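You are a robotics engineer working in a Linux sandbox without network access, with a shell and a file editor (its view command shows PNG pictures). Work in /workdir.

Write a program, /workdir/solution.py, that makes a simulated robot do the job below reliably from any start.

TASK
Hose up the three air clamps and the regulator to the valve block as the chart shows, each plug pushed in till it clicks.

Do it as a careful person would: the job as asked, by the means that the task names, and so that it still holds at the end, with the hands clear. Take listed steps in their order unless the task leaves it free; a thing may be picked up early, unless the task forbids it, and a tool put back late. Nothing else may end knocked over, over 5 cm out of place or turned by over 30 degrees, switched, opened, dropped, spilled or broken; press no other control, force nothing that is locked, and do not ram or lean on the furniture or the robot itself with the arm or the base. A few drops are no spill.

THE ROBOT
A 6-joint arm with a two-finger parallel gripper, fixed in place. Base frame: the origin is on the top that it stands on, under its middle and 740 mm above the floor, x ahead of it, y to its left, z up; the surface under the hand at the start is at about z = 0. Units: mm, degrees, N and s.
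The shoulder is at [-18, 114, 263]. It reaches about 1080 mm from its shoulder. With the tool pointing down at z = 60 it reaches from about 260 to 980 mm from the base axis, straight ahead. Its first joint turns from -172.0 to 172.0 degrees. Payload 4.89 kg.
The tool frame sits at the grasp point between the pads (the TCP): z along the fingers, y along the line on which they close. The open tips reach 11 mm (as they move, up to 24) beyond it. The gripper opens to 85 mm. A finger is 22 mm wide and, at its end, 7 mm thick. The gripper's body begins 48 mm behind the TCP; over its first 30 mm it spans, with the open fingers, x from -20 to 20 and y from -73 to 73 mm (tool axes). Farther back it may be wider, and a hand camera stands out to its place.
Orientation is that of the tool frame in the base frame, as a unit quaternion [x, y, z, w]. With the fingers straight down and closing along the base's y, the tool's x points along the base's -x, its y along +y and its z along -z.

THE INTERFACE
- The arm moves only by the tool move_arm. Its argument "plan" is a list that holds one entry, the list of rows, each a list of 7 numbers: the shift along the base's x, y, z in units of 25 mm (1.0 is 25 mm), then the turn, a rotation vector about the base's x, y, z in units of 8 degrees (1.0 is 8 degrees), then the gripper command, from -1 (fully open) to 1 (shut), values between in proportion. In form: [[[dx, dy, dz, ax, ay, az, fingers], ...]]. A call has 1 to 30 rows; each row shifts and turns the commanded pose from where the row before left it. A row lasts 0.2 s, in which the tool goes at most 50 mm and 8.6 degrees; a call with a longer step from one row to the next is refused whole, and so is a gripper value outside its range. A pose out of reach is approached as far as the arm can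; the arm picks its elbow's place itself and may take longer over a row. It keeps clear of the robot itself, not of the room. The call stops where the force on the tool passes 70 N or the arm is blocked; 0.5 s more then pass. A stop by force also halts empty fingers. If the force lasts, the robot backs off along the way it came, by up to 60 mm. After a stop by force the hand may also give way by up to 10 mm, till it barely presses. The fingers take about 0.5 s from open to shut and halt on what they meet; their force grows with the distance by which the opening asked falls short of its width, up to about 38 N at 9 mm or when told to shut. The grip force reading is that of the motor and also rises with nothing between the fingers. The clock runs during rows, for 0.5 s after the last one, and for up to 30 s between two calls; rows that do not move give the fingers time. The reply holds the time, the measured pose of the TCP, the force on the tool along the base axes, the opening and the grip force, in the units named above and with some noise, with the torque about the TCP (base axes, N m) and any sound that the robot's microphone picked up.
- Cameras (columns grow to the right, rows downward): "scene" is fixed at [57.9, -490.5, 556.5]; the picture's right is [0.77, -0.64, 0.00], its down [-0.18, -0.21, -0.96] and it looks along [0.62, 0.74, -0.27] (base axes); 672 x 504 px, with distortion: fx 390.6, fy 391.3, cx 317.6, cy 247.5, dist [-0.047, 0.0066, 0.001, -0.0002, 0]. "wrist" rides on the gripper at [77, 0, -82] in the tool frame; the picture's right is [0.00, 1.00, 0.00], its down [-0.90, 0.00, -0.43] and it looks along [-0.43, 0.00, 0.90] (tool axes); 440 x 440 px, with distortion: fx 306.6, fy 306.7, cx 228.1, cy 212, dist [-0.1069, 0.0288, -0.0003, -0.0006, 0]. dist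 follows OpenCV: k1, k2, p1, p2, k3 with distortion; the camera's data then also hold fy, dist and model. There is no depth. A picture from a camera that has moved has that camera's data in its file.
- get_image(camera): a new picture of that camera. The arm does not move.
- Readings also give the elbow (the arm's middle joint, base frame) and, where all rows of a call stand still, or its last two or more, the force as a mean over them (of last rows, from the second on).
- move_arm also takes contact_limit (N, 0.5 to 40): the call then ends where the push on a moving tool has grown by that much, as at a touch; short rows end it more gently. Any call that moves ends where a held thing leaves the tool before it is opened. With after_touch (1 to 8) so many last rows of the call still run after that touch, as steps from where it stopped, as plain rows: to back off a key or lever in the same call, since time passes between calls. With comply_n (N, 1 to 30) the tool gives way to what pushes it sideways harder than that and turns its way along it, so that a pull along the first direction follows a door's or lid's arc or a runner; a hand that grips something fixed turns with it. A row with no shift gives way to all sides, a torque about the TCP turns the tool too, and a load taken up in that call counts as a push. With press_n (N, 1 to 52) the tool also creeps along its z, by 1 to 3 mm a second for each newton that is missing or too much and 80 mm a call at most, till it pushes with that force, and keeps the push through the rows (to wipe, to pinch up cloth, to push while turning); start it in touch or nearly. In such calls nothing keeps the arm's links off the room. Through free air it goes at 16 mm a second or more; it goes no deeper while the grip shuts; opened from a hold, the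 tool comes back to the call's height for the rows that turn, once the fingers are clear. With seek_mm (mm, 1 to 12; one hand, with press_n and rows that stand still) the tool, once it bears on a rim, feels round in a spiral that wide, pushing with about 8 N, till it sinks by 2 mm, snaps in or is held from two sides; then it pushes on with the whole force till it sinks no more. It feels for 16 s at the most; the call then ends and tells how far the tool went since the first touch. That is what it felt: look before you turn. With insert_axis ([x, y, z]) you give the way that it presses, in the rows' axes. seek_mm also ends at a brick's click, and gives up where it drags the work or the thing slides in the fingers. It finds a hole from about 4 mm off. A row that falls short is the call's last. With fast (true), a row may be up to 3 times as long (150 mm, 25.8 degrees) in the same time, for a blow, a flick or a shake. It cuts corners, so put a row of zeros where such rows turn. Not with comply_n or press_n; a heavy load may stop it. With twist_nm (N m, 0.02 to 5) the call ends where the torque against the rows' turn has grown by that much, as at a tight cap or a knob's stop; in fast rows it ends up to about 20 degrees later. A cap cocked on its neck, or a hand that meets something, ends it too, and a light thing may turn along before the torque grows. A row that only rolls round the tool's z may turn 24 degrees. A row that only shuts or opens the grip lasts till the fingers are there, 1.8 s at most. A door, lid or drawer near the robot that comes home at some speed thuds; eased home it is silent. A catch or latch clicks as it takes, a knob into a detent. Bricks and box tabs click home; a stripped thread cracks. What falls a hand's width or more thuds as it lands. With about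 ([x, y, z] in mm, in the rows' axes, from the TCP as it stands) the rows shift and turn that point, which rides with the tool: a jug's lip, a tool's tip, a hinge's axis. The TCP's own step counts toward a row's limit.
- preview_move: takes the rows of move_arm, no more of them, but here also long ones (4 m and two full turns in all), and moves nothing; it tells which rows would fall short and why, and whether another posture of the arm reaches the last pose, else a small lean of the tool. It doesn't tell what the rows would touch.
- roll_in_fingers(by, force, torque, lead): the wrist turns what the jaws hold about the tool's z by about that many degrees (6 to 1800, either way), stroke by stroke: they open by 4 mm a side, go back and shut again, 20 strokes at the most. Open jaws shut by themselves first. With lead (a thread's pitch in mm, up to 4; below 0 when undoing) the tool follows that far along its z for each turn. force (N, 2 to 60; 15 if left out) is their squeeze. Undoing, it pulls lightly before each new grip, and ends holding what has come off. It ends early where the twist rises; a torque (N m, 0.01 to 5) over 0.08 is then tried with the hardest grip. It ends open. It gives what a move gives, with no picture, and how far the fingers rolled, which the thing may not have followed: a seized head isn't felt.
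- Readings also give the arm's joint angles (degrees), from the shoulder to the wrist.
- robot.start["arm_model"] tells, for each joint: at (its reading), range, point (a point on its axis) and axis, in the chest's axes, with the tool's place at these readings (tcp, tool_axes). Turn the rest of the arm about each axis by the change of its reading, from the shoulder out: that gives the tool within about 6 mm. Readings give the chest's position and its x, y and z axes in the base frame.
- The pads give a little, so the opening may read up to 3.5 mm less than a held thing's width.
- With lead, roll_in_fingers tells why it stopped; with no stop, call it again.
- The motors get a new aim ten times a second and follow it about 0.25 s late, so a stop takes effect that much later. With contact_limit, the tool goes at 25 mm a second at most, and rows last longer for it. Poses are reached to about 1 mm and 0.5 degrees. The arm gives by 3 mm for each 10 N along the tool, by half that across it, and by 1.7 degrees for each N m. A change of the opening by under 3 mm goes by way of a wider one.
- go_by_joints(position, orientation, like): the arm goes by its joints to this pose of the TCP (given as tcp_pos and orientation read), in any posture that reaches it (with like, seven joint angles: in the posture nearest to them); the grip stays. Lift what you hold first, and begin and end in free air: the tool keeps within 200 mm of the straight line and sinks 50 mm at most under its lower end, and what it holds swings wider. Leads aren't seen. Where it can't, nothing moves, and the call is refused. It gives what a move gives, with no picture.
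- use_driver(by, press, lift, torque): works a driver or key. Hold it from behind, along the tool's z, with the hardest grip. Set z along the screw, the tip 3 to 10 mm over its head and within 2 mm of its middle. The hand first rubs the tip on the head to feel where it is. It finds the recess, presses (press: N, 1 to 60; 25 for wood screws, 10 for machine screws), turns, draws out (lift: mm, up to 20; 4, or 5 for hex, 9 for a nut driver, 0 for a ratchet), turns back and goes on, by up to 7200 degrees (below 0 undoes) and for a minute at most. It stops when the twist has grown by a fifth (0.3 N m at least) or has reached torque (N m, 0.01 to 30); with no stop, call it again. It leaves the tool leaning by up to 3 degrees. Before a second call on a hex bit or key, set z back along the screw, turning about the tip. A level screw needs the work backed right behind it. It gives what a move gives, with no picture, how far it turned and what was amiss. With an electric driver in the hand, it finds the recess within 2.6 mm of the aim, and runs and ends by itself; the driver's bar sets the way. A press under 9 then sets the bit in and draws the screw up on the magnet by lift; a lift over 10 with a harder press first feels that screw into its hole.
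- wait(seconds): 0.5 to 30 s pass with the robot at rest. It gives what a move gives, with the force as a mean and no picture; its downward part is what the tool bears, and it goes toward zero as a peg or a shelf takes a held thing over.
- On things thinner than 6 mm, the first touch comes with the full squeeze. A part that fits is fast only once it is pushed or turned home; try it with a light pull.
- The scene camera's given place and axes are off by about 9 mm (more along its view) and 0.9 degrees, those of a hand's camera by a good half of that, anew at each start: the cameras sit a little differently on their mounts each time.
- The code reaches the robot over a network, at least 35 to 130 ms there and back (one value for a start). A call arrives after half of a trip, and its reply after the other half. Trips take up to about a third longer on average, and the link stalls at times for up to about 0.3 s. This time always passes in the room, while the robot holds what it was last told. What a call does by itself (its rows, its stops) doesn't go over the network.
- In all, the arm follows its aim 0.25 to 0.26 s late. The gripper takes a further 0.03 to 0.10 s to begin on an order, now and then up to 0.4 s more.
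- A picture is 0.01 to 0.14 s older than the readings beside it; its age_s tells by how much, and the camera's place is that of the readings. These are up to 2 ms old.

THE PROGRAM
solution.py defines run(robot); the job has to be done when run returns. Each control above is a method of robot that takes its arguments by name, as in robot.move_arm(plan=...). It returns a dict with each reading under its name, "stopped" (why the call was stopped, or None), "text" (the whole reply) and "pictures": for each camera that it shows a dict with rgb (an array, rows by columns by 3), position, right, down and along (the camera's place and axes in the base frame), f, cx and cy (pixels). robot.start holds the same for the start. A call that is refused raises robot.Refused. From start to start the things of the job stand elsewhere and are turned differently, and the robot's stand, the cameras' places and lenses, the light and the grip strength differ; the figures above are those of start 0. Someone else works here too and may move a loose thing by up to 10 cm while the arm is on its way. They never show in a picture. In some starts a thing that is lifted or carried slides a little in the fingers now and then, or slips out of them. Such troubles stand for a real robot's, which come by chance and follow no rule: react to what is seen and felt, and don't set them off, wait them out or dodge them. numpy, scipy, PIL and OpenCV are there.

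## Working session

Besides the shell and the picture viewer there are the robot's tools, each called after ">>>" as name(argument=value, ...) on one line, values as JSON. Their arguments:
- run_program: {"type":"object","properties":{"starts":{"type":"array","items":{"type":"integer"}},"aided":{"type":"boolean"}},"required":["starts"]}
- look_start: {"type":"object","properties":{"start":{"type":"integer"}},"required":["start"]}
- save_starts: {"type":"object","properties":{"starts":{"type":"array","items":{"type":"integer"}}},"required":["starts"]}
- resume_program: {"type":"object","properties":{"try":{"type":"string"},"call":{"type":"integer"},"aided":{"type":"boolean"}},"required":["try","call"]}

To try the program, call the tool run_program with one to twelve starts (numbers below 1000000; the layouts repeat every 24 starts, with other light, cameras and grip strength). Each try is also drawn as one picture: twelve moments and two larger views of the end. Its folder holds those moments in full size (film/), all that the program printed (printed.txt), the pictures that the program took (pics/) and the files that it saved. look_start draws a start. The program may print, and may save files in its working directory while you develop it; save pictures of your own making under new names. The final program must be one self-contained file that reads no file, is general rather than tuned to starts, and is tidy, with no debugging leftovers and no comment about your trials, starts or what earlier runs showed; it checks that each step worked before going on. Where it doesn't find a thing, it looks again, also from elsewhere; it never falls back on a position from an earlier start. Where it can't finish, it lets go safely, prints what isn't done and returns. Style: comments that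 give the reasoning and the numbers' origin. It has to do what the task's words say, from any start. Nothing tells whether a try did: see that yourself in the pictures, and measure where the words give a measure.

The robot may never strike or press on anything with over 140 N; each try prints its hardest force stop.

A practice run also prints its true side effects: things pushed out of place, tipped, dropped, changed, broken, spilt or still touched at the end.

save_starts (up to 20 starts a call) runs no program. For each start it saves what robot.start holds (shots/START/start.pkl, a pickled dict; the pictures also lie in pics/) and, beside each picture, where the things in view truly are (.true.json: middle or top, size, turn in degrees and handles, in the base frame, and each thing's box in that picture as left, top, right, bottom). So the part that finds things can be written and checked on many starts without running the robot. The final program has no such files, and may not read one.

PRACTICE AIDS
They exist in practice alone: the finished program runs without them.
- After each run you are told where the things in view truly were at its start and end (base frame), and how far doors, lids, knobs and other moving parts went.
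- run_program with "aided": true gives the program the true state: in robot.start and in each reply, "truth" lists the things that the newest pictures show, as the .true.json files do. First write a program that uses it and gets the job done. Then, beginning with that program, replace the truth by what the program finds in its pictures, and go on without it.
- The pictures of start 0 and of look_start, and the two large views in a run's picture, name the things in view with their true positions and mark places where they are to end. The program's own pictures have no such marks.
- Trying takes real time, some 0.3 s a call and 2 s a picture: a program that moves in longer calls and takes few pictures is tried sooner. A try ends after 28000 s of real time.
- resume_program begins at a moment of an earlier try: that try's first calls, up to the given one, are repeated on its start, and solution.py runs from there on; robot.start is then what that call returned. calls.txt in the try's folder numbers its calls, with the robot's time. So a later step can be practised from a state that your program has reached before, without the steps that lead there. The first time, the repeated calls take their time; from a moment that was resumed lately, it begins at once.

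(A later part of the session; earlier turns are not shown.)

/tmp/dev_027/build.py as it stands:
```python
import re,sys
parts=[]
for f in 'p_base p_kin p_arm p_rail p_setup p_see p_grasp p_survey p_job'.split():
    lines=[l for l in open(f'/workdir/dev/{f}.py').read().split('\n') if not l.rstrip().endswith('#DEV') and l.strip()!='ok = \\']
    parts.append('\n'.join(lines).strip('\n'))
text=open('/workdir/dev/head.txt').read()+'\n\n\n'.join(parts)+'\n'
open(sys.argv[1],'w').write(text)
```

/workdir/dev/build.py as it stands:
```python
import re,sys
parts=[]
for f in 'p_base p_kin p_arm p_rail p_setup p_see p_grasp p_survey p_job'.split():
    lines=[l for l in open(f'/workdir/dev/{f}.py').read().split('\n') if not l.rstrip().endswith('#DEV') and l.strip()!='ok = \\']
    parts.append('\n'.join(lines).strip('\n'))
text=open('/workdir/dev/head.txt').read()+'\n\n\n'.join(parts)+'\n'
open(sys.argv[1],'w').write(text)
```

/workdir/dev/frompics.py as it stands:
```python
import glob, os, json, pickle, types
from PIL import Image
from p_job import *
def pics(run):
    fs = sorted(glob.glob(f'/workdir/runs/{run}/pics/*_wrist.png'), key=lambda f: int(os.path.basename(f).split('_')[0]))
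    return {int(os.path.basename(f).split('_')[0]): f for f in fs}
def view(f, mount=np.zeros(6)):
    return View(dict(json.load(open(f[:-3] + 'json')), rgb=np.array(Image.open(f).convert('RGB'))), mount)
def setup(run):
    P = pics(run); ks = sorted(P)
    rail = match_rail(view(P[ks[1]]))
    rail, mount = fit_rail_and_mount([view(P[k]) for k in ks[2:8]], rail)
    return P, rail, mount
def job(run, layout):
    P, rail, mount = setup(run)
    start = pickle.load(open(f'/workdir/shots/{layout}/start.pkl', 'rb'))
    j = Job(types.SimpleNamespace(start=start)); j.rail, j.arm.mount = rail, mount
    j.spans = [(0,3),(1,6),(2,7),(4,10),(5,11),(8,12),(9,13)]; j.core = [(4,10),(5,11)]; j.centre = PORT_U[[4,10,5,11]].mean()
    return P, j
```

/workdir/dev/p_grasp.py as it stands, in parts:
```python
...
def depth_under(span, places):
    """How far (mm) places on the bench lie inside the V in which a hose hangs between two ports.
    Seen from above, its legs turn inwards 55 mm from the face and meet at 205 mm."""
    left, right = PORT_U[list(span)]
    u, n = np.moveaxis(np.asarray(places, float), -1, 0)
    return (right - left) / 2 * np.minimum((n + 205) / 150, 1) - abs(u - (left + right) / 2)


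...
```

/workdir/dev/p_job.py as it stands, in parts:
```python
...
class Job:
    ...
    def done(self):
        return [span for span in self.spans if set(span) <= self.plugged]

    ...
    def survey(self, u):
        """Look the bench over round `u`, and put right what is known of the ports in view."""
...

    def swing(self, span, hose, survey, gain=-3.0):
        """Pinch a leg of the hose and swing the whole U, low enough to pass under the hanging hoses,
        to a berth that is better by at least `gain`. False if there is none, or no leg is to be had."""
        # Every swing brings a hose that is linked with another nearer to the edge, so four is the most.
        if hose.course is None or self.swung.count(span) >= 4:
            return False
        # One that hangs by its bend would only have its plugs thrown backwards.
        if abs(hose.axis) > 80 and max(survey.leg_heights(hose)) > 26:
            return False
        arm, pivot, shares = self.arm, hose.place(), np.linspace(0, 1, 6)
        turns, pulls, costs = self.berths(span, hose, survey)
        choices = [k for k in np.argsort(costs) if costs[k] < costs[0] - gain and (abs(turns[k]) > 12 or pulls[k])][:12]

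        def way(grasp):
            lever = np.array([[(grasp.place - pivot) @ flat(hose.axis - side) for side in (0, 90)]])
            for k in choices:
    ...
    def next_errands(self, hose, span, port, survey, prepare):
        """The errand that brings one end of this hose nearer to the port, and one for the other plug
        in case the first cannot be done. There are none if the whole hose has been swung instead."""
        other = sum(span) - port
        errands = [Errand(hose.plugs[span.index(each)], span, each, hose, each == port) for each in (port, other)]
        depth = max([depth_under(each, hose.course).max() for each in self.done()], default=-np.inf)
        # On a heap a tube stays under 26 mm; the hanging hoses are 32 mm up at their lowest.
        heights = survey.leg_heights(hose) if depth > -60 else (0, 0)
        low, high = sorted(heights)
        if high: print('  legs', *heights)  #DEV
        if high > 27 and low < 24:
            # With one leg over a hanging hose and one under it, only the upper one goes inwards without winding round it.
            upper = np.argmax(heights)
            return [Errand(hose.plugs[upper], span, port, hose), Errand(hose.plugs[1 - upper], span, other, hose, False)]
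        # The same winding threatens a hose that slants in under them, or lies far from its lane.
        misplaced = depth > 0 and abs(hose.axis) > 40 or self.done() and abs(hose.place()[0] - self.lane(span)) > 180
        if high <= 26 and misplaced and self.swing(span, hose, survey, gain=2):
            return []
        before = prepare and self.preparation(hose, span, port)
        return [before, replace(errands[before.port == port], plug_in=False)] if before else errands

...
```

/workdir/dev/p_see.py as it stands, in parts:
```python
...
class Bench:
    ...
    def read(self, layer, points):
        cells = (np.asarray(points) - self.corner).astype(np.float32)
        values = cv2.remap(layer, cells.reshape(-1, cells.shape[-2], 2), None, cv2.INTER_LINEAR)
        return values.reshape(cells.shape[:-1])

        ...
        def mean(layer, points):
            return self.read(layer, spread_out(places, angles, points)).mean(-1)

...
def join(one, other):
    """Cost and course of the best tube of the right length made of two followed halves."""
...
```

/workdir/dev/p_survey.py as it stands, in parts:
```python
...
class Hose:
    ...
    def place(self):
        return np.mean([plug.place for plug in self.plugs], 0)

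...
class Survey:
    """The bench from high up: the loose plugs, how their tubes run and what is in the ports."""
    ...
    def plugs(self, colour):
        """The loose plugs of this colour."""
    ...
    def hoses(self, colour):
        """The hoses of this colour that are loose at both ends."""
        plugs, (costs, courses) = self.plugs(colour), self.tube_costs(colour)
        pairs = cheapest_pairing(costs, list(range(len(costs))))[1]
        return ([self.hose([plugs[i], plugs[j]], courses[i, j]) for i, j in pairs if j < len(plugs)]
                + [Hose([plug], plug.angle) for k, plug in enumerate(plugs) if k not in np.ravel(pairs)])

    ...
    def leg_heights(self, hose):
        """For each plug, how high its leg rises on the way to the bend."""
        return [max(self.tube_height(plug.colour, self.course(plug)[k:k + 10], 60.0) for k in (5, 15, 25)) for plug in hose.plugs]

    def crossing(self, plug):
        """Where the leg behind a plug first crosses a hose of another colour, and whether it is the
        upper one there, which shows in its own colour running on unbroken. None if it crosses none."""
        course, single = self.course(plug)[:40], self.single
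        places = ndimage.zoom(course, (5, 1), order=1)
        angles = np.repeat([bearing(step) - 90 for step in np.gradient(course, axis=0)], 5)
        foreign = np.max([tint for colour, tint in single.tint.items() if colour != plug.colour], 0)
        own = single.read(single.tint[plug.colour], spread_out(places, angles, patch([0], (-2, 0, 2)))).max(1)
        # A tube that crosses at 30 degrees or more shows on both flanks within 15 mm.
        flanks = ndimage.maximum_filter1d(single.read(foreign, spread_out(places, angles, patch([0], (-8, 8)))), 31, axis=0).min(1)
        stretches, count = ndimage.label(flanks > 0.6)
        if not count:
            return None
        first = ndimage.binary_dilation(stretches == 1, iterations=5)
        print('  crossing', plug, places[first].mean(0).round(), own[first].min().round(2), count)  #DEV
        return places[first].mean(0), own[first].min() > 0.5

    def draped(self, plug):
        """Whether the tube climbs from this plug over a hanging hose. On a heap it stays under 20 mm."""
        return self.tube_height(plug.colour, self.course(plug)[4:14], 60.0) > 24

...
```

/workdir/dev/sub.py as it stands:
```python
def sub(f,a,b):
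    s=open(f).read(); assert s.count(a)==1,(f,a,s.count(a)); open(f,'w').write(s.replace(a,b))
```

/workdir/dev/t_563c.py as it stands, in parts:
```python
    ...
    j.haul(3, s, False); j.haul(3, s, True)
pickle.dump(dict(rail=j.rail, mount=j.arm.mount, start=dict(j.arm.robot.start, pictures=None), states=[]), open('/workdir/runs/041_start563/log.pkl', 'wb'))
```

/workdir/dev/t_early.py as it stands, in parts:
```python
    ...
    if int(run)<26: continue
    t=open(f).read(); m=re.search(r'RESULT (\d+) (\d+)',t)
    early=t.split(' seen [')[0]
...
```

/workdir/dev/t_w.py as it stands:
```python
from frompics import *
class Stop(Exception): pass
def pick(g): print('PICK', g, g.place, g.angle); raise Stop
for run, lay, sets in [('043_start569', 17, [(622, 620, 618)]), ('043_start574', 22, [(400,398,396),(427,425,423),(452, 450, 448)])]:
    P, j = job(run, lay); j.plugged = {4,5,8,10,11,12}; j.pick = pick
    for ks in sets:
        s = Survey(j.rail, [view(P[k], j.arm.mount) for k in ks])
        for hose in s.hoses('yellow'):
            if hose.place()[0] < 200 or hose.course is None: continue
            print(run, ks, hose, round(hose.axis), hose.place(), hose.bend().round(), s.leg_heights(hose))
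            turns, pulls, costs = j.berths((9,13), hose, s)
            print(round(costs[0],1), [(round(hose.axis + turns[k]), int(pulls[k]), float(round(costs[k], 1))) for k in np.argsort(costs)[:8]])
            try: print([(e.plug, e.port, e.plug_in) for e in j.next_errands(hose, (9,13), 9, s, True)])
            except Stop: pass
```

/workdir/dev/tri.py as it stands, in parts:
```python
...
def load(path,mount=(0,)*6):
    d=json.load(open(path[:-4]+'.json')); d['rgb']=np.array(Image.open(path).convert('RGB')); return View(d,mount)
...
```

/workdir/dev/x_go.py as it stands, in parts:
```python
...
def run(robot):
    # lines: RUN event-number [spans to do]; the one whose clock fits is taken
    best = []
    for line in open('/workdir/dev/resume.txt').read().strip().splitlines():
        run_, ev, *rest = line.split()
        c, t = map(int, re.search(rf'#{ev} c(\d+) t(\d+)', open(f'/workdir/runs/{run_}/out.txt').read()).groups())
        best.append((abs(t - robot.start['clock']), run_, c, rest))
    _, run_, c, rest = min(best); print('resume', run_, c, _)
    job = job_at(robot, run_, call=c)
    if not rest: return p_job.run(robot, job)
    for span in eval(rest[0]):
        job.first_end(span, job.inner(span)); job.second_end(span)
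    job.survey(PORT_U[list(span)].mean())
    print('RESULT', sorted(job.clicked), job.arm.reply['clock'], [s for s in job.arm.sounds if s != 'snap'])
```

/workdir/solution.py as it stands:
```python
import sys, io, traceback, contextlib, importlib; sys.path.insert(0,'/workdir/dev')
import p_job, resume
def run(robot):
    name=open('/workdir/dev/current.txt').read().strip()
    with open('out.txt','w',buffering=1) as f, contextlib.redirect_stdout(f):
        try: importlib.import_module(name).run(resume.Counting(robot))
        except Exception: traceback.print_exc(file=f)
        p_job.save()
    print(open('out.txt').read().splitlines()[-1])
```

```bash
cd /workdir/dev; nproc; python3 - <<'E'
from sub import sub
sub('p_survey.py', '''        stretches, count = ndimage.label(flanks > 0.6)
        if not count:
            return None
        first = ndimage.binary_dilation(stretches == 1, iterations=5)
        print('  crossing', plug, places[first].mean(0).round(), own[first].min().round(2), count)  #DEV
        return places[first].mean(0), own[first].min() > 0.5
''', '''        stretches, count = ndimage.label(flanks > 0.6)
        return ''.join('U' if o < 0.4 else 'o' if f > 0.6 else '.' for o, f in zip(own.reshape(-1, 5).min(1), flanks[::5]))
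''')
sub('p_survey.py', '''(-8, 8)))), 31, axis=0)''', '''(-7, 7)))), 21, axis=0)''')
E
cat > t_cl.py <<'E'
import os; os.environ['OMP_NUM_THREADS']='1'; os.environ['OPENBLAS_NUM_THREADS']='1'
from frompics import *
import re, io, contextlib, multiprocessing as mp
cv2.setNumThreads(1)
jobs = []
for d in sorted(glob.glob('/workdir/runs/*/ev')):
    r = d[:-3]
    if not os.path.exists(r + '/out.txt') or not os.path.exists(r + '/log.pkl'): continue
    blocks = re.split(r'\n(?=#\d+ c)', open(r + '/out.txt').read())
    res = re.findall(r'RESULT (\d+)', blocks[-1])
    for i, b in enumerate(blocks):
        m = re.search(r'  hose \[(\w)\((-?\d+),(-?\d+),(-?\d+).*?\), \w\((-?\d+),(-?\d+),(-?\d+)', b)
        if m and abs(int(m[4]) + int(m[7])) > 100 and b.startswith('#'):
            jobs.append((r, int(re.match(r'#(\d+)', b)[1]), m[1], float(m[2]), b, res))
print(len(jobs))
def work(job):
    r, k, c, u, b, res = job
    try:
        with contextlib.redirect_stdout(io.StringIO()):
            ev = pickle.load(open(f'{r}/ev/{k}.pkl', 'rb'))
            if len(ev[2]) < 4: return None
            rail = pickle.load(open(r + '/log.pkl', 'rb'))['rail']
            s = Survey(rail, ev[1]); col = dict(r='red', b='blue', y='yellow')[c]
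            hose = min((h for h in s.hoses(col) if h.course is not None), key=lambda h: abs(h.plugs[0].place[0] - u))
            xs = [s.crossing(p) for p in hose.plugs]
        act = ' '.join(re.sub(r'\|[\d.]+', '', l.strip())[:34] for l in b.splitlines() if re.match(r'  (swing|no swing|lay|pick|carry|[A-Z123])', l))
        return f"{r[-12:].replace('start','')} #{k} {res} n{len(ev[2])} a{hose.axis:.0f} {[tuple(p.place.round().astype(int).tolist()) for p in hose.plugs]} {xs[0]} {xs[1]} {act}"
    except Exception as e: return None
with mp.Pool(os.cpu_count()) as p:
    out = [x for x in p.map(work, jobs[-260:]) if x]
open('/tmp/cl.txt', 'w').write('\n'.join(out)); print(len(out))
E
time timeout 200 python3 t_cl.py; grep -E "U.*\.o+\.|UU+o{6}" /tmp/cl.txt | cut -c1-260 | tail -60
```

```text
2
235
176
024_142 #27 ['14'] n6 a-72 [(401, -120), (414, -153)] .......UUU..................oUUoo....... ................UUU.......oo............ pick y(399,-122,-76) [body a-6 l45 3B r0 seen [0.5 2. ] 2 s0.95 f1.9 
024_143 #19 ['14'] n4 a-59 [(307, -117), (330, -146)] U..oo...................ooo............. ........................................ pick b(302,-118,-64,z21) [body a-5
025_145 #20 ['14'] n4 a-51 [(309, -75), (339, -112)] UUUUUU.......................oooo....... ........................................ pick b(308,-75,-45) [body a-6 l45 
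025_145 #44 ['14'] n10 a69 [(-89, -178), (-78, -147)] ........................................ ............UUUo.......ooo.............. pick b(-78,-148,70) [body a-6 l45  2A r0 seen [1.8 0.2] -4 s0.94 f1.6
025_151 #22 ['14'] n6 a-94 [(434, -174), (436, -192)] ................oooo................oUUU .......................oo......UUUo..... lay [ 418. -126.] -47 0.6
025_151 #24 ['14'] n6 a-89 [(432, -148), (433, -199)] ................oooo...............UUUo. .......................oo.....UUU....... pick y(429,-149,-82) [body a-6 l45 3B r0 seen [-0.5 -1. ] 0 s1.00 f0.
025_158 #18 ['14'] n4 a-62 [(299, -72), (321, -106)] ............................UUUo........ ...........UUUUU..........oo............ pick b(299,-72,-64) [bend a-213 l0
027_168 #47 ['14'] n8 a65 [(-38, -149), (-11, -88)] ........................................ .......................UUU.........oooo. pick y(-9,-88,58) [body a-6 l45 y0 carry stopped row 3: the held thin
027_179 #52 ['14'] n12 a79 [(-151, -212), (-139, -155)] ........................................ ..................UUUo..oooooo.......... pick r(-139,-154,75) [body a-6 l45 P r0 seen [ 1.5 -2.8] -2 s0.94 f0.
027_180 #19 ['14'] n4 a-57 [(340, -48), (355, -71)] ..UUUU...............................UUU .......................UUUUU......oo.... pick b(340,-48,-61) [bend a-214 l2
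027_180 #23 ['14'] n4 a-58 [(332, -45), (352, -74)] ....................................UUUo .............UUUUUU................oo... pick b(332,-45,-62) [bend a-214 l0
027_180 #25 ['14'] n4 a-55 [(310, -22), (353, -80)] ...................................UUU.. ....................UUUU.........oooo... pick b(310,-22,-56) [bend a-212 l0
027_182 #15 ['14'] n4 a-62 [(300, -72), (322, -106)] ...........................oUUUo........ ............UUUUU........ooo............ pick b(300,-72,-62) [bend a-213 l0
027_185 #38 ['13'] n6 a-126 [(430, -219), (418, -232)] .................ooooo................UU ................ooooo.................UU 
027_185 #41 ['13'] n6 a-126 [(431, -220), (419, -233)] ....................................UUUo ................ooooo................UUU pick y(431,-220,-132) [bend a-215 
027_185 #42 ['13'] n6 a-135 [(379, -236), (362, -246)] ...............oooo..............oUUoo.. ...........oooo...............oUUUo..... 
027_185 #45 ['13'] n6 a-138 [(379, -236), (362, -246)] ..............oooo..............UUUo.... ..........ooooo..............oUUoo...... pick y(379,-236,-140) [bend a-215 
027_185 #47 ['13'] n6 a-138 [(395, -262), (380, -272)] ....................oooo.............UUU .................oooo..............UUUo. 
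027_185 #53 ['13'] n6 a-138 [(394, -262), (380, -272)] ....................oooo..............UU .................oooo...............UUUo pick y(394,-262,-143) [bend a-213 
027_190 #27 ['13'] n6 a-72 [(403, -119), (415, -156)] ........UUU.................oUUUo....... ................UUUo......oo............ pick y(400,-119,-76) [body a-6 l45 3B r0 seen [1. 2.] 2 s0.95 f2.3 | 
028_204 #18 ['14'] n4 a-51 [(294, -74), (318, -97)] ..........................oooo.......... ................UUUU......oo............ pick b(318,-97,-55) [tube a-74 l35
028_204 #20 ['14'] n4 a-62 [(306, -76), (320, -101)] ............................oUUoo....... ..........UUUUUU..........ooo........... pick b(306,-76,-68) [tube a-211 l1
028_206 #18 ['14'] n4 a-61 [(301, -66), (324, -101)] ............................oUUoo....... ............UUUUU.........ooo........... pick b(301,-66,-61) [tube a-212 l1
028_209 #69 ['14'] n6 a-85 [(366, -72), (379, -130)] .................oo..........ooo........ .UUU....................ooo............. lay [406. -80.] -49 0.6
028_209 #71 ['14'] n6 a-90 [(420, -147), (412, -165)] .......UUo..................ooo......... .........UUU..........ooo............... pick y(412,-165,-82) [tube a-175 l
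028_209 #72 ['14'] n6 a-84 [(385, -152), (397, -119)] .oUUo......................oooooo....... UUU......................oooo........... carry stopped row 30: the force on lay [417. -64.] -42 1.7
028_209 #75 ['14'] n6 a-66 [(403, -111), (389, -36)] oUUoo....................oooo..o........ .......................ooooo............ pick y(387,-38,-49) [body a-8 l35 
028_209 #78 ['14'] n6 a-65 [(404, -110), (388, -38)] oUUo.....................oooo..o........ ........................ooooo........... pick y(403,-112,-90) [body a8 l45  lay [412. -70.] -41 17.6
028_209 #80 ['14'] n6 a-64 [(411, -95), (391, -43)] ....UUUo.....................ooo........ .........................ooooo.......... pick y(390,-45,-44) [body a1 l45 y
028_209 #83 ['14'] n6 a-63 [(409, -97), (387, -38)] ....UUo.....................ooo......... .........................oooo........... pick y(387,-38,-37) [tube a-195 l3
028_214 #30 ['14'] n6 a-73 [(410, -117), (424, -151)] .........UUU..................oUUoo..... ..................UUo......oo........... pick y(424,-151,-76) [tube a-200 l
031_227 #27 ['14'] n6 a-65 [(454, -95), (465, -112)] .......................UUo.............. ...............................oo....... lay [417. -56.] -28 2.2
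031_228 #18 ['13'] n4 a-51 [(296, -72), (320, -96)] ...........................oooo......... .................UUUU.....ooo........... 3A r0 seen [-1.   2.8] 3 s0.97 f0.
031_230 #19 ['14'] n4 a-62 [(300, -71), (321, -105)] ............................UUUo........ ............UUUUU........ooo............ swing -62 5 0.0 27.8 0.7 pick b(300,-71,-62) [tube a-212 l1
031_233 #27 ['4'] n4 a51 [(273, -132), (284, -120)] ....UUUo................................ oooo..oooo.............................. 
031_238 #34 ['14'] n6 a-76 [(394, -133), (405, -163)] .......UUU................UUUo.......... ..............UUU......oo............... swing -76 0 0.0 21.1 1.1 pick y(405,-163,-77) [tube a-188 l
031_251 #68 ['14'] n12 a73 [(-145, -215), (-120, -142)] ........................................ ...............UUU....ooooo............. swing 73 -25 0.0 14.5 3.3 pick r(-145,-215,77) [tube a-169 l
031_256 #24 ['11'] n4 a-49 [(218, -36), (302, -129)] ....................oUUUo............... ...........oo.......UUU................. swing -49 15 30.0 29.5 3.6 pick b(218,-36,-37) [tube a-186 l1
032_265 #20 ['14'] n4 a-54 [(310, -76), (338, -113)] UUUUU.........................oooo...... ........................................ pick b(310,-77,-48) [body a-6 l45 
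032_265 #47 ['14'] n10 a67 [(-72, -186), (-58, -145)] ........................................ ........UUU........oo................... swing 67 0 0.0 12.5 1.6 pick b(-72,-186,64) [tube a-167 l1
032_275 #63 ['14'] n12 a78 [(-134, -221), (-119, -156)] ........................................ ...............UUU....ooooo............. pick r(-120,-157,70) [body a-6 l45 P r0 seen [-1.5  0. ] 0 s0.94 f0.5
032_276 #25 ['14'] n4 a-63 [(306, -74), (324, -107)] .............................UUUo....... .............UUUUU........ooo........... swing -63 -5 0.0 26.4 0.8 pick b(324,-107,-62) [tube a-204 l
032_278 #27 ['14'] n4 a-67 [(331, -85), (342, -106)] .UUUU............................UUUo... ..................UUUU.......oo......... swing -67 -10 0.0 26.7 1.0 pick b(342,-106,-63) [tube a-86 l3
032_278 #35 ['14'] n4 a-50 [(374, -58), (365, -30)] .......UUU...........................UUU ....................................ooo. carry stopped row 8: the force on  lay [318. -98.] -34 19.0
033_271 #25 ['14'] n6 a-92 [(440, -152), (439, -192)] ................ooo...................oU ......................ooo........UUo.... pick y(436,-152,-92) [body a-6 l45 3B r0 seen [-0.5 -3. ] 0 s1.00 f0.
033_286 #29 ['14'] n6 a-75 [(406, -122), (419, -157)] ........UUU..................UUUo....... ................UUUo.....oo............. swing -75 -15 0.0 20.4 2.3 pick y(419,-157,-77) [tube a-191 l
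033_305 #42 ['14'] n6 a-103 [(372, -204), (369, -182)] .UUUo........................oooo....... U.............................oooo...... swing -103 0 0.0 27.4 3.5 pick y(369,-182,-90) [tube a-137 l
033_305 #44 ['14'] n6 a-37 [(323, -82), (310, -115)] ....UUU............oooo................. ...UU................................... swing -37 20 100.0 18.3 5.8 pick y(323,-82,-40) [tube a-171 l3
034_287 #56 ['14'] n12 a66 [(-134, -214), (-94, -130)] ........................................ ...........UUU........o................. pick r(-96,-130,52) [body a-6 l45  P r0 seen [1. 3.] 2 s0.98 f0.9 dz0
034_288 #34 ['14'] n4 a-59 [(312, -83), (360, -163)] UUUUUUUUUU.................oooo.....oooo ........................................ swing -59 -10 0.0 16.0 1.0 pick b(360,-163,-68) [tube a-165 l
034_299 #31 ['14'] n6 a-66 [(420, -128), (436, -171)] .................UUU.........ooo........ ........................................ swing -66 -5 0.0 11.3 1.1 pick y(436,-171,-64) [tube a-166 l
034_299 #56 ['14'] n12 a74 [(-137, -218), (-114, -148)] ........................................ ..............UUU...oooooo.............. swing 74 -30 0.0 15.8 3.7 pick r(-137,-218,78) [tube a-168 l
034_300 #25 ['14'] n4 a-63 [(301, -75), (316, -104)] ............................UUUo........ ...........UUUUU.........ooo............ swing -63 0 0.0 28.3 1.0 pick b(301,-75,-64) [tube a-212 l1
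034_310 #31 ['14'] n6 a-73 [(400, -121), (414, -154)] .......UUUo.................UUUo........ ................UUU......oo............. swing -73 0 0.0 19.9 0.4 pick y(414,-154,-75) [tube a-191 l
034_329 #26 ['14'] n4 a-52 [(342, -49), (370, -83)] ........UUUUUUUUUUUUUUUUUUUooo........UU .................ooooooo................ pick b(368,-84,-52) [body a-6 l45  3A r0 seen [0. 3.] 2 s0.98 f0.6 dz
034_329 #35 ['14'] n6 a-89 [(368, -181), (363, -143)] ..................UUo........oUUoo...... .........o.....oUUoo..............UUUo.. swing -89 25 0.0 30.5 2.2 pick y(368,-181,-99) [tube a-46 l1
035_347 #60 ['14'] n12 a75 [(-142, -216), (-120, -148)] ........................................ ...............UUU....oooooo............ swing 75 -25 0.0 15.6 3.7 pick r(-142,-216,79) [tube a-169 l
035_350 #21 ['14'] n4 a-61 [(301, -70), (324, -104)] ............................UUUo........ ............UUUUU.........oo............ swing -61 0 0.0 28.4 1.2 pick b(301,-70,-62) [tube a-212 l1
035_358 #36 ['14'] n6 a-72 [(394, -122), (407, -158)] ......UUU..................UUUo......... ...............UUo......oo.............. swing -72 -10 0.0 20.6 2.0 pick y(407,-158,-75) [tube a-180 l
040_494 #27 ['14'] n4 a-62 [(302, -72), (324, -104)] ............................UUUo........ .............UUUU.........ooo........... swing -62 0 0.0 27.8 0.3 pick b(302,-72,-63) [tube a-211 l1
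real	1m26.158s
user	2m29.042s
sys	0m10.860s
```

```bash
cd /workdir/dev; python3 - <<'E'
from sub import sub
s = open('p_survey.py').read()
a, b = s.index('    def crossing(self, plug):'), s.index('    def draped(self, plug):')
open('p_survey.py', 'w').write(s[:a] + '''    def underpass(self, plug):
        """The places at which the leg behind a plug is covered by the first hose of another colour
        that it meets. There are none if it is the upper one there."""
        course, single = self.course(plug)[:40], self.single
        foreign = np.max([tint for colour, tint in single.tint.items() if colour != plug.colour], 0)
        meetings, _ = ndimage.label(single.read(cv2.dilate(foreign, np.ones((13, 13))), course) > 0.6)
        return course[(meetings == 1) & (single.read(foreign, course) > 0.6)]

''' + s[b:])
sub('p_job.py', '''    def swing(self, span, hose, survey, gain=-3.0):''', '''    def leg_heights(self, hose, survey):
        """How high each leg of a hose rises. Legs that run along the rail give little parallax, so both
        count as low if they are seen to pass in under a hanging hose."""
        under = [any((depth_under(span, survey.underpass(plug)) > -30).any() for span in self.done()) for plug in hose.plugs]
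        return (0, 0) if all(under) else survey.leg_heights(hose)

    def swing(self, span, hose, survey, gain=-3.0):''')
sub('p_job.py', 'max(survey.leg_heights(hose)) > 26', 'max(self.leg_heights(hose, survey)) > 26')
sub('p_job.py', 'heights = survey.leg_heights(hose) if depth', 'heights = self.leg_heights(hose, survey) if depth')
E
python3 t_w.py | cut -c1-150
python3 - <<'E'
import re
for r, k in [('025_start145',44),('027_start168',47),('027_start179',52),('032_start275',63),('034_start287',56),('031_start251',68),('032_start265',47),('034_start299',31),('034_start299',56),('035_start347',60),('031_start238',34),('033_start286',29),('034_start310',31),('035_start358',36)]:
    blocks = re.split(r'\n(?=#\d+ c)', open(f'/workdir/runs/{r}/out.txt').read())
    i = next(i for i, b in enumerate(blocks) if b.startswith(f'#{k} '))
    print(r, ' / '.join(' '.join(l.strip()[:11] for l in b.splitlines() if re.match(r'  (swing|no swing|lay|carry|hooked|[A-Z123])', l)) or '-' for b in blocks[i:i+7]))
E
```

```text
043_start569 (622, 620, 618) [y(388,-123,-79|0.90), y(402,-177,-86|0.97)] -77 [ 395.25 -150.  ] [ 173. -195.] [np.float64(33.0), np.float64(18.0)]
24.0 [(0, 0, 1.6), (5, 0, 1.8), (10, 0, 1.8), (15, 0, 1.9), (-5, 0, 2.3), (20, 0, 2.3), (25, 0, 2.7), (-10, 0, 2.8)]
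  swing -77 0 0.0 24.0 1.6
PICK [tube a-181 l10 y11 r0.0 o26 z6 e[0. 0.] c7.7] [ 223.58334679 -208.00986546] -74.50000000000001
043_start574 (400, 398, 396) [y(389,-129,-76|0.98), y(400,-160,-76|0.97)] -74 [ 394.25  -144.375] [ 179. -210.] [np.float64(10.0), np.float64(36.0)]
19.0 [(0, 0, 1.2), (5, 0, 1.3), (10, 0, 1.3), (15, 0, 1.6), (-5, 0, 1.9), (20, 0, 2.1), (-10, 0, 2.4), (25, 0, 2.8)]
  swing -74 0 0.0 19.0 1.2
PICK [tube a-55 l10 y0 r0.0 o26 z4 e[0. 0.] c13.3] [ 345.86262299 -173.61076992] -75.74999999999999
  crossed [y(422,-64,-44|0.98), y(440,-99,-75|0.99)] 33.0 32.0
043_start574 (427, 425, 423) [y(440,-99,-75|0.99), y(422,-64,-44|0.98)]X1 -59 [430.875 -81.75 ] [ 250. -198.] [np.float64(23.0), np.float64(24.0)]
21.4 [(0, 0, 0.2), (-5, 0, 0.5), (5, 0, 0.9), (-10, 0, 1.1), (0, 30, 1.2), (-5, 30, 1.5), (10, 0, 1.6), (-15, 0, 1.8)]
  no swing None
[(y(422,-64,-44|0.98), 13, False), (y(440,-99,-75|0.99), 9, False)]
043_start574 (452, 450, 448) [y(424,-102,-76|0.97), y(436,-162,-80|0.97)] -79 [ 429.625 -132.5  ] [ 209. -176.] [np.float64(28.0), np.float64(24.0)]
21.9 [(0, 0, 0.2), (-5, 0, 0.5), (5, 0, 0.9), (-10, 0, 1.2), (10, 0, 1.6), (-15, 0, 1.9), (15, 0, 2.3), (-20, 0, 2.5)]
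  swing -79 0 0.0 21.9 0.2
PICK [tube a-96 l10 y0 r0.0 o26 e[0. 0.] c9.8] [ 341.20513946 -179.6536776 ] -80.24999999999999
025_start145 2A r0 seen  / GREEN CLOSE / P r0 seen [ / REGULATOR O / - / - / -
027_start168 carry stopp / 2B r0 seen  / carry stopp / GREEN OPEN  / 2A r0 seen  / GREEN CLOSE / P r0 seen [
027_start179 P r0 seen [ / REGULATOR O / - / - / - / - / -
032_start275 P r0 seen [ / REGULATOR O / - / - / - / -
034_start287 P r0 seen [ / REGULATOR O / - / - / -
031_start251 swing 73 -2 / P r0 seen [ lay [ -84.  / lay [-178.  / lay [-212.  / P r0 seen [ / REGULATOR O / -
032_start265 swing 67 0  / lay [ -48.  / 2A r0 seen  lay [  93.  / lay [ -68.  / 2A r0 seen  / GREEN CLOSE / P r0 seen [
034_start299 swing -66 - / lay [ 383.  / 3B r0 seen  / WHITE OPEN  / 2B r0 seen  / GREEN OPEN  / lay [-231. 
034_start299 swing 74 -3 / P r0 seen [ lay [ -80.  / lay [  80.  / lay [ 116.  / lay [-175.  / lay [ -96.  / P r0 seen [
035_start347 swing 75 -2 / lay [-178.  / SHED! True P r0 seen [ / carry stopp / REGULATOR O / - / -
031_start238 swing -76 0 / swing 23 10 / - / lay [405. - / 3B r0 seen  / - / lay [ 407. 
033_start286 swing -75 - / - / lay [419. - / - / - / lay [ 242.  / lay [ 394. 
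034_start310 swing -73 0 / - / lay [416. - / 3B r0 seen  / - / lay [349. - / WHITE OPEN 
035_start358 swing -72 - / 3B r0 seen  / lay [ 387.  / WHITE OPEN  / 2B r0 seen  / GREEN OPEN  / 2A r0 seen 
```

```bash
cd /workdir/dev; echo p_job > current.txt; python3 build.py /workdir/solution.py; cp ../solution.py bak/solution_046.py; cd ..; python3 -c "import solution; print('ok')"; diff dev/bak/solution_043.py solution.py; python3 -m pyflakes solution.py 2>&1 | head
```

```text
ok
301a302,315
>     def unflip(self, pose):
>         """Everything here needs the fifth joint above zero. If it is below, swing the hand to the free air
>         over the pose and turn the wrist over there, high enough for the 200 mm by which it may stray."""
>         if self.reply["joint angles"][5] > 0:
>             return
>         self.shift(60 * UP)
>         place = np.r_[pose[0][:2], max(self.aim[0][2], 480)]
>         self.swing((place, Rotation.from_rotvec(wrap(bearing(place) - bearing(self.aim[0])) * UP, degrees=True) * self.aim[1]))
>         upright = [self.reply["joint angles"][0], 0, 0, 90, 90, 90, 0]
>         self.reply = self.robot.go_by_joints(position=place.tolist(), orientation=pose[1].as_quat().tolist(), like=upright)
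>         self.aim = self.pose()
>         if self.reply["joint angles"][5] < 0:
>             raise GiveUp("the wrist could not be turned over")
> 
427a442
>         arm.unflip(pose)
1096a1112,1119
>     def underpass(self, plug):
>         """The places at which the leg behind a plug is covered by the first hose of another colour
>         that it meets. There are none if it is the upper one there."""
>         course, single = self.course(plug)[:40], self.single
>         foreign = np.max([tint for colour, tint in single.tint.items() if colour != plug.colour], 0)
>         meetings, _ = ndimage.label(single.read(cv2.dilate(foreign, np.ones((13, 13))), course) > 0.6)
>         return course[(meetings == 1) & (single.read(foreign, course) > 0.6)]
> 
1480a1504,1509
>     def leg_heights(self, hose, survey):
>         """How high each leg of a hose rises. Legs that run along the rail give little parallax, so both
>         count as low if they are seen to pass in under a hanging hose."""
>         under = [any((depth_under(span, survey.underpass(plug)) > -30).any() for span in self.done()) for plug in hose.plugs]
>         return (0, 0) if all(under) else survey.leg_heights(hose)
> 
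1488c1517
<         if abs(hose.axis) > 80 and max(survey.leg_heights(hose)) > 26:
---
>         if abs(hose.axis) > 80 and max(self.leg_heights(hose, survey)) > 26:
1747c1776
<         heights = survey.leg_heights(hose) if depth > -60 else (0, 0)
---
>         heights = self.leg_heights(hose, survey) if depth > -60 else (0, 0)
python3.13: No module named pyflakes
```

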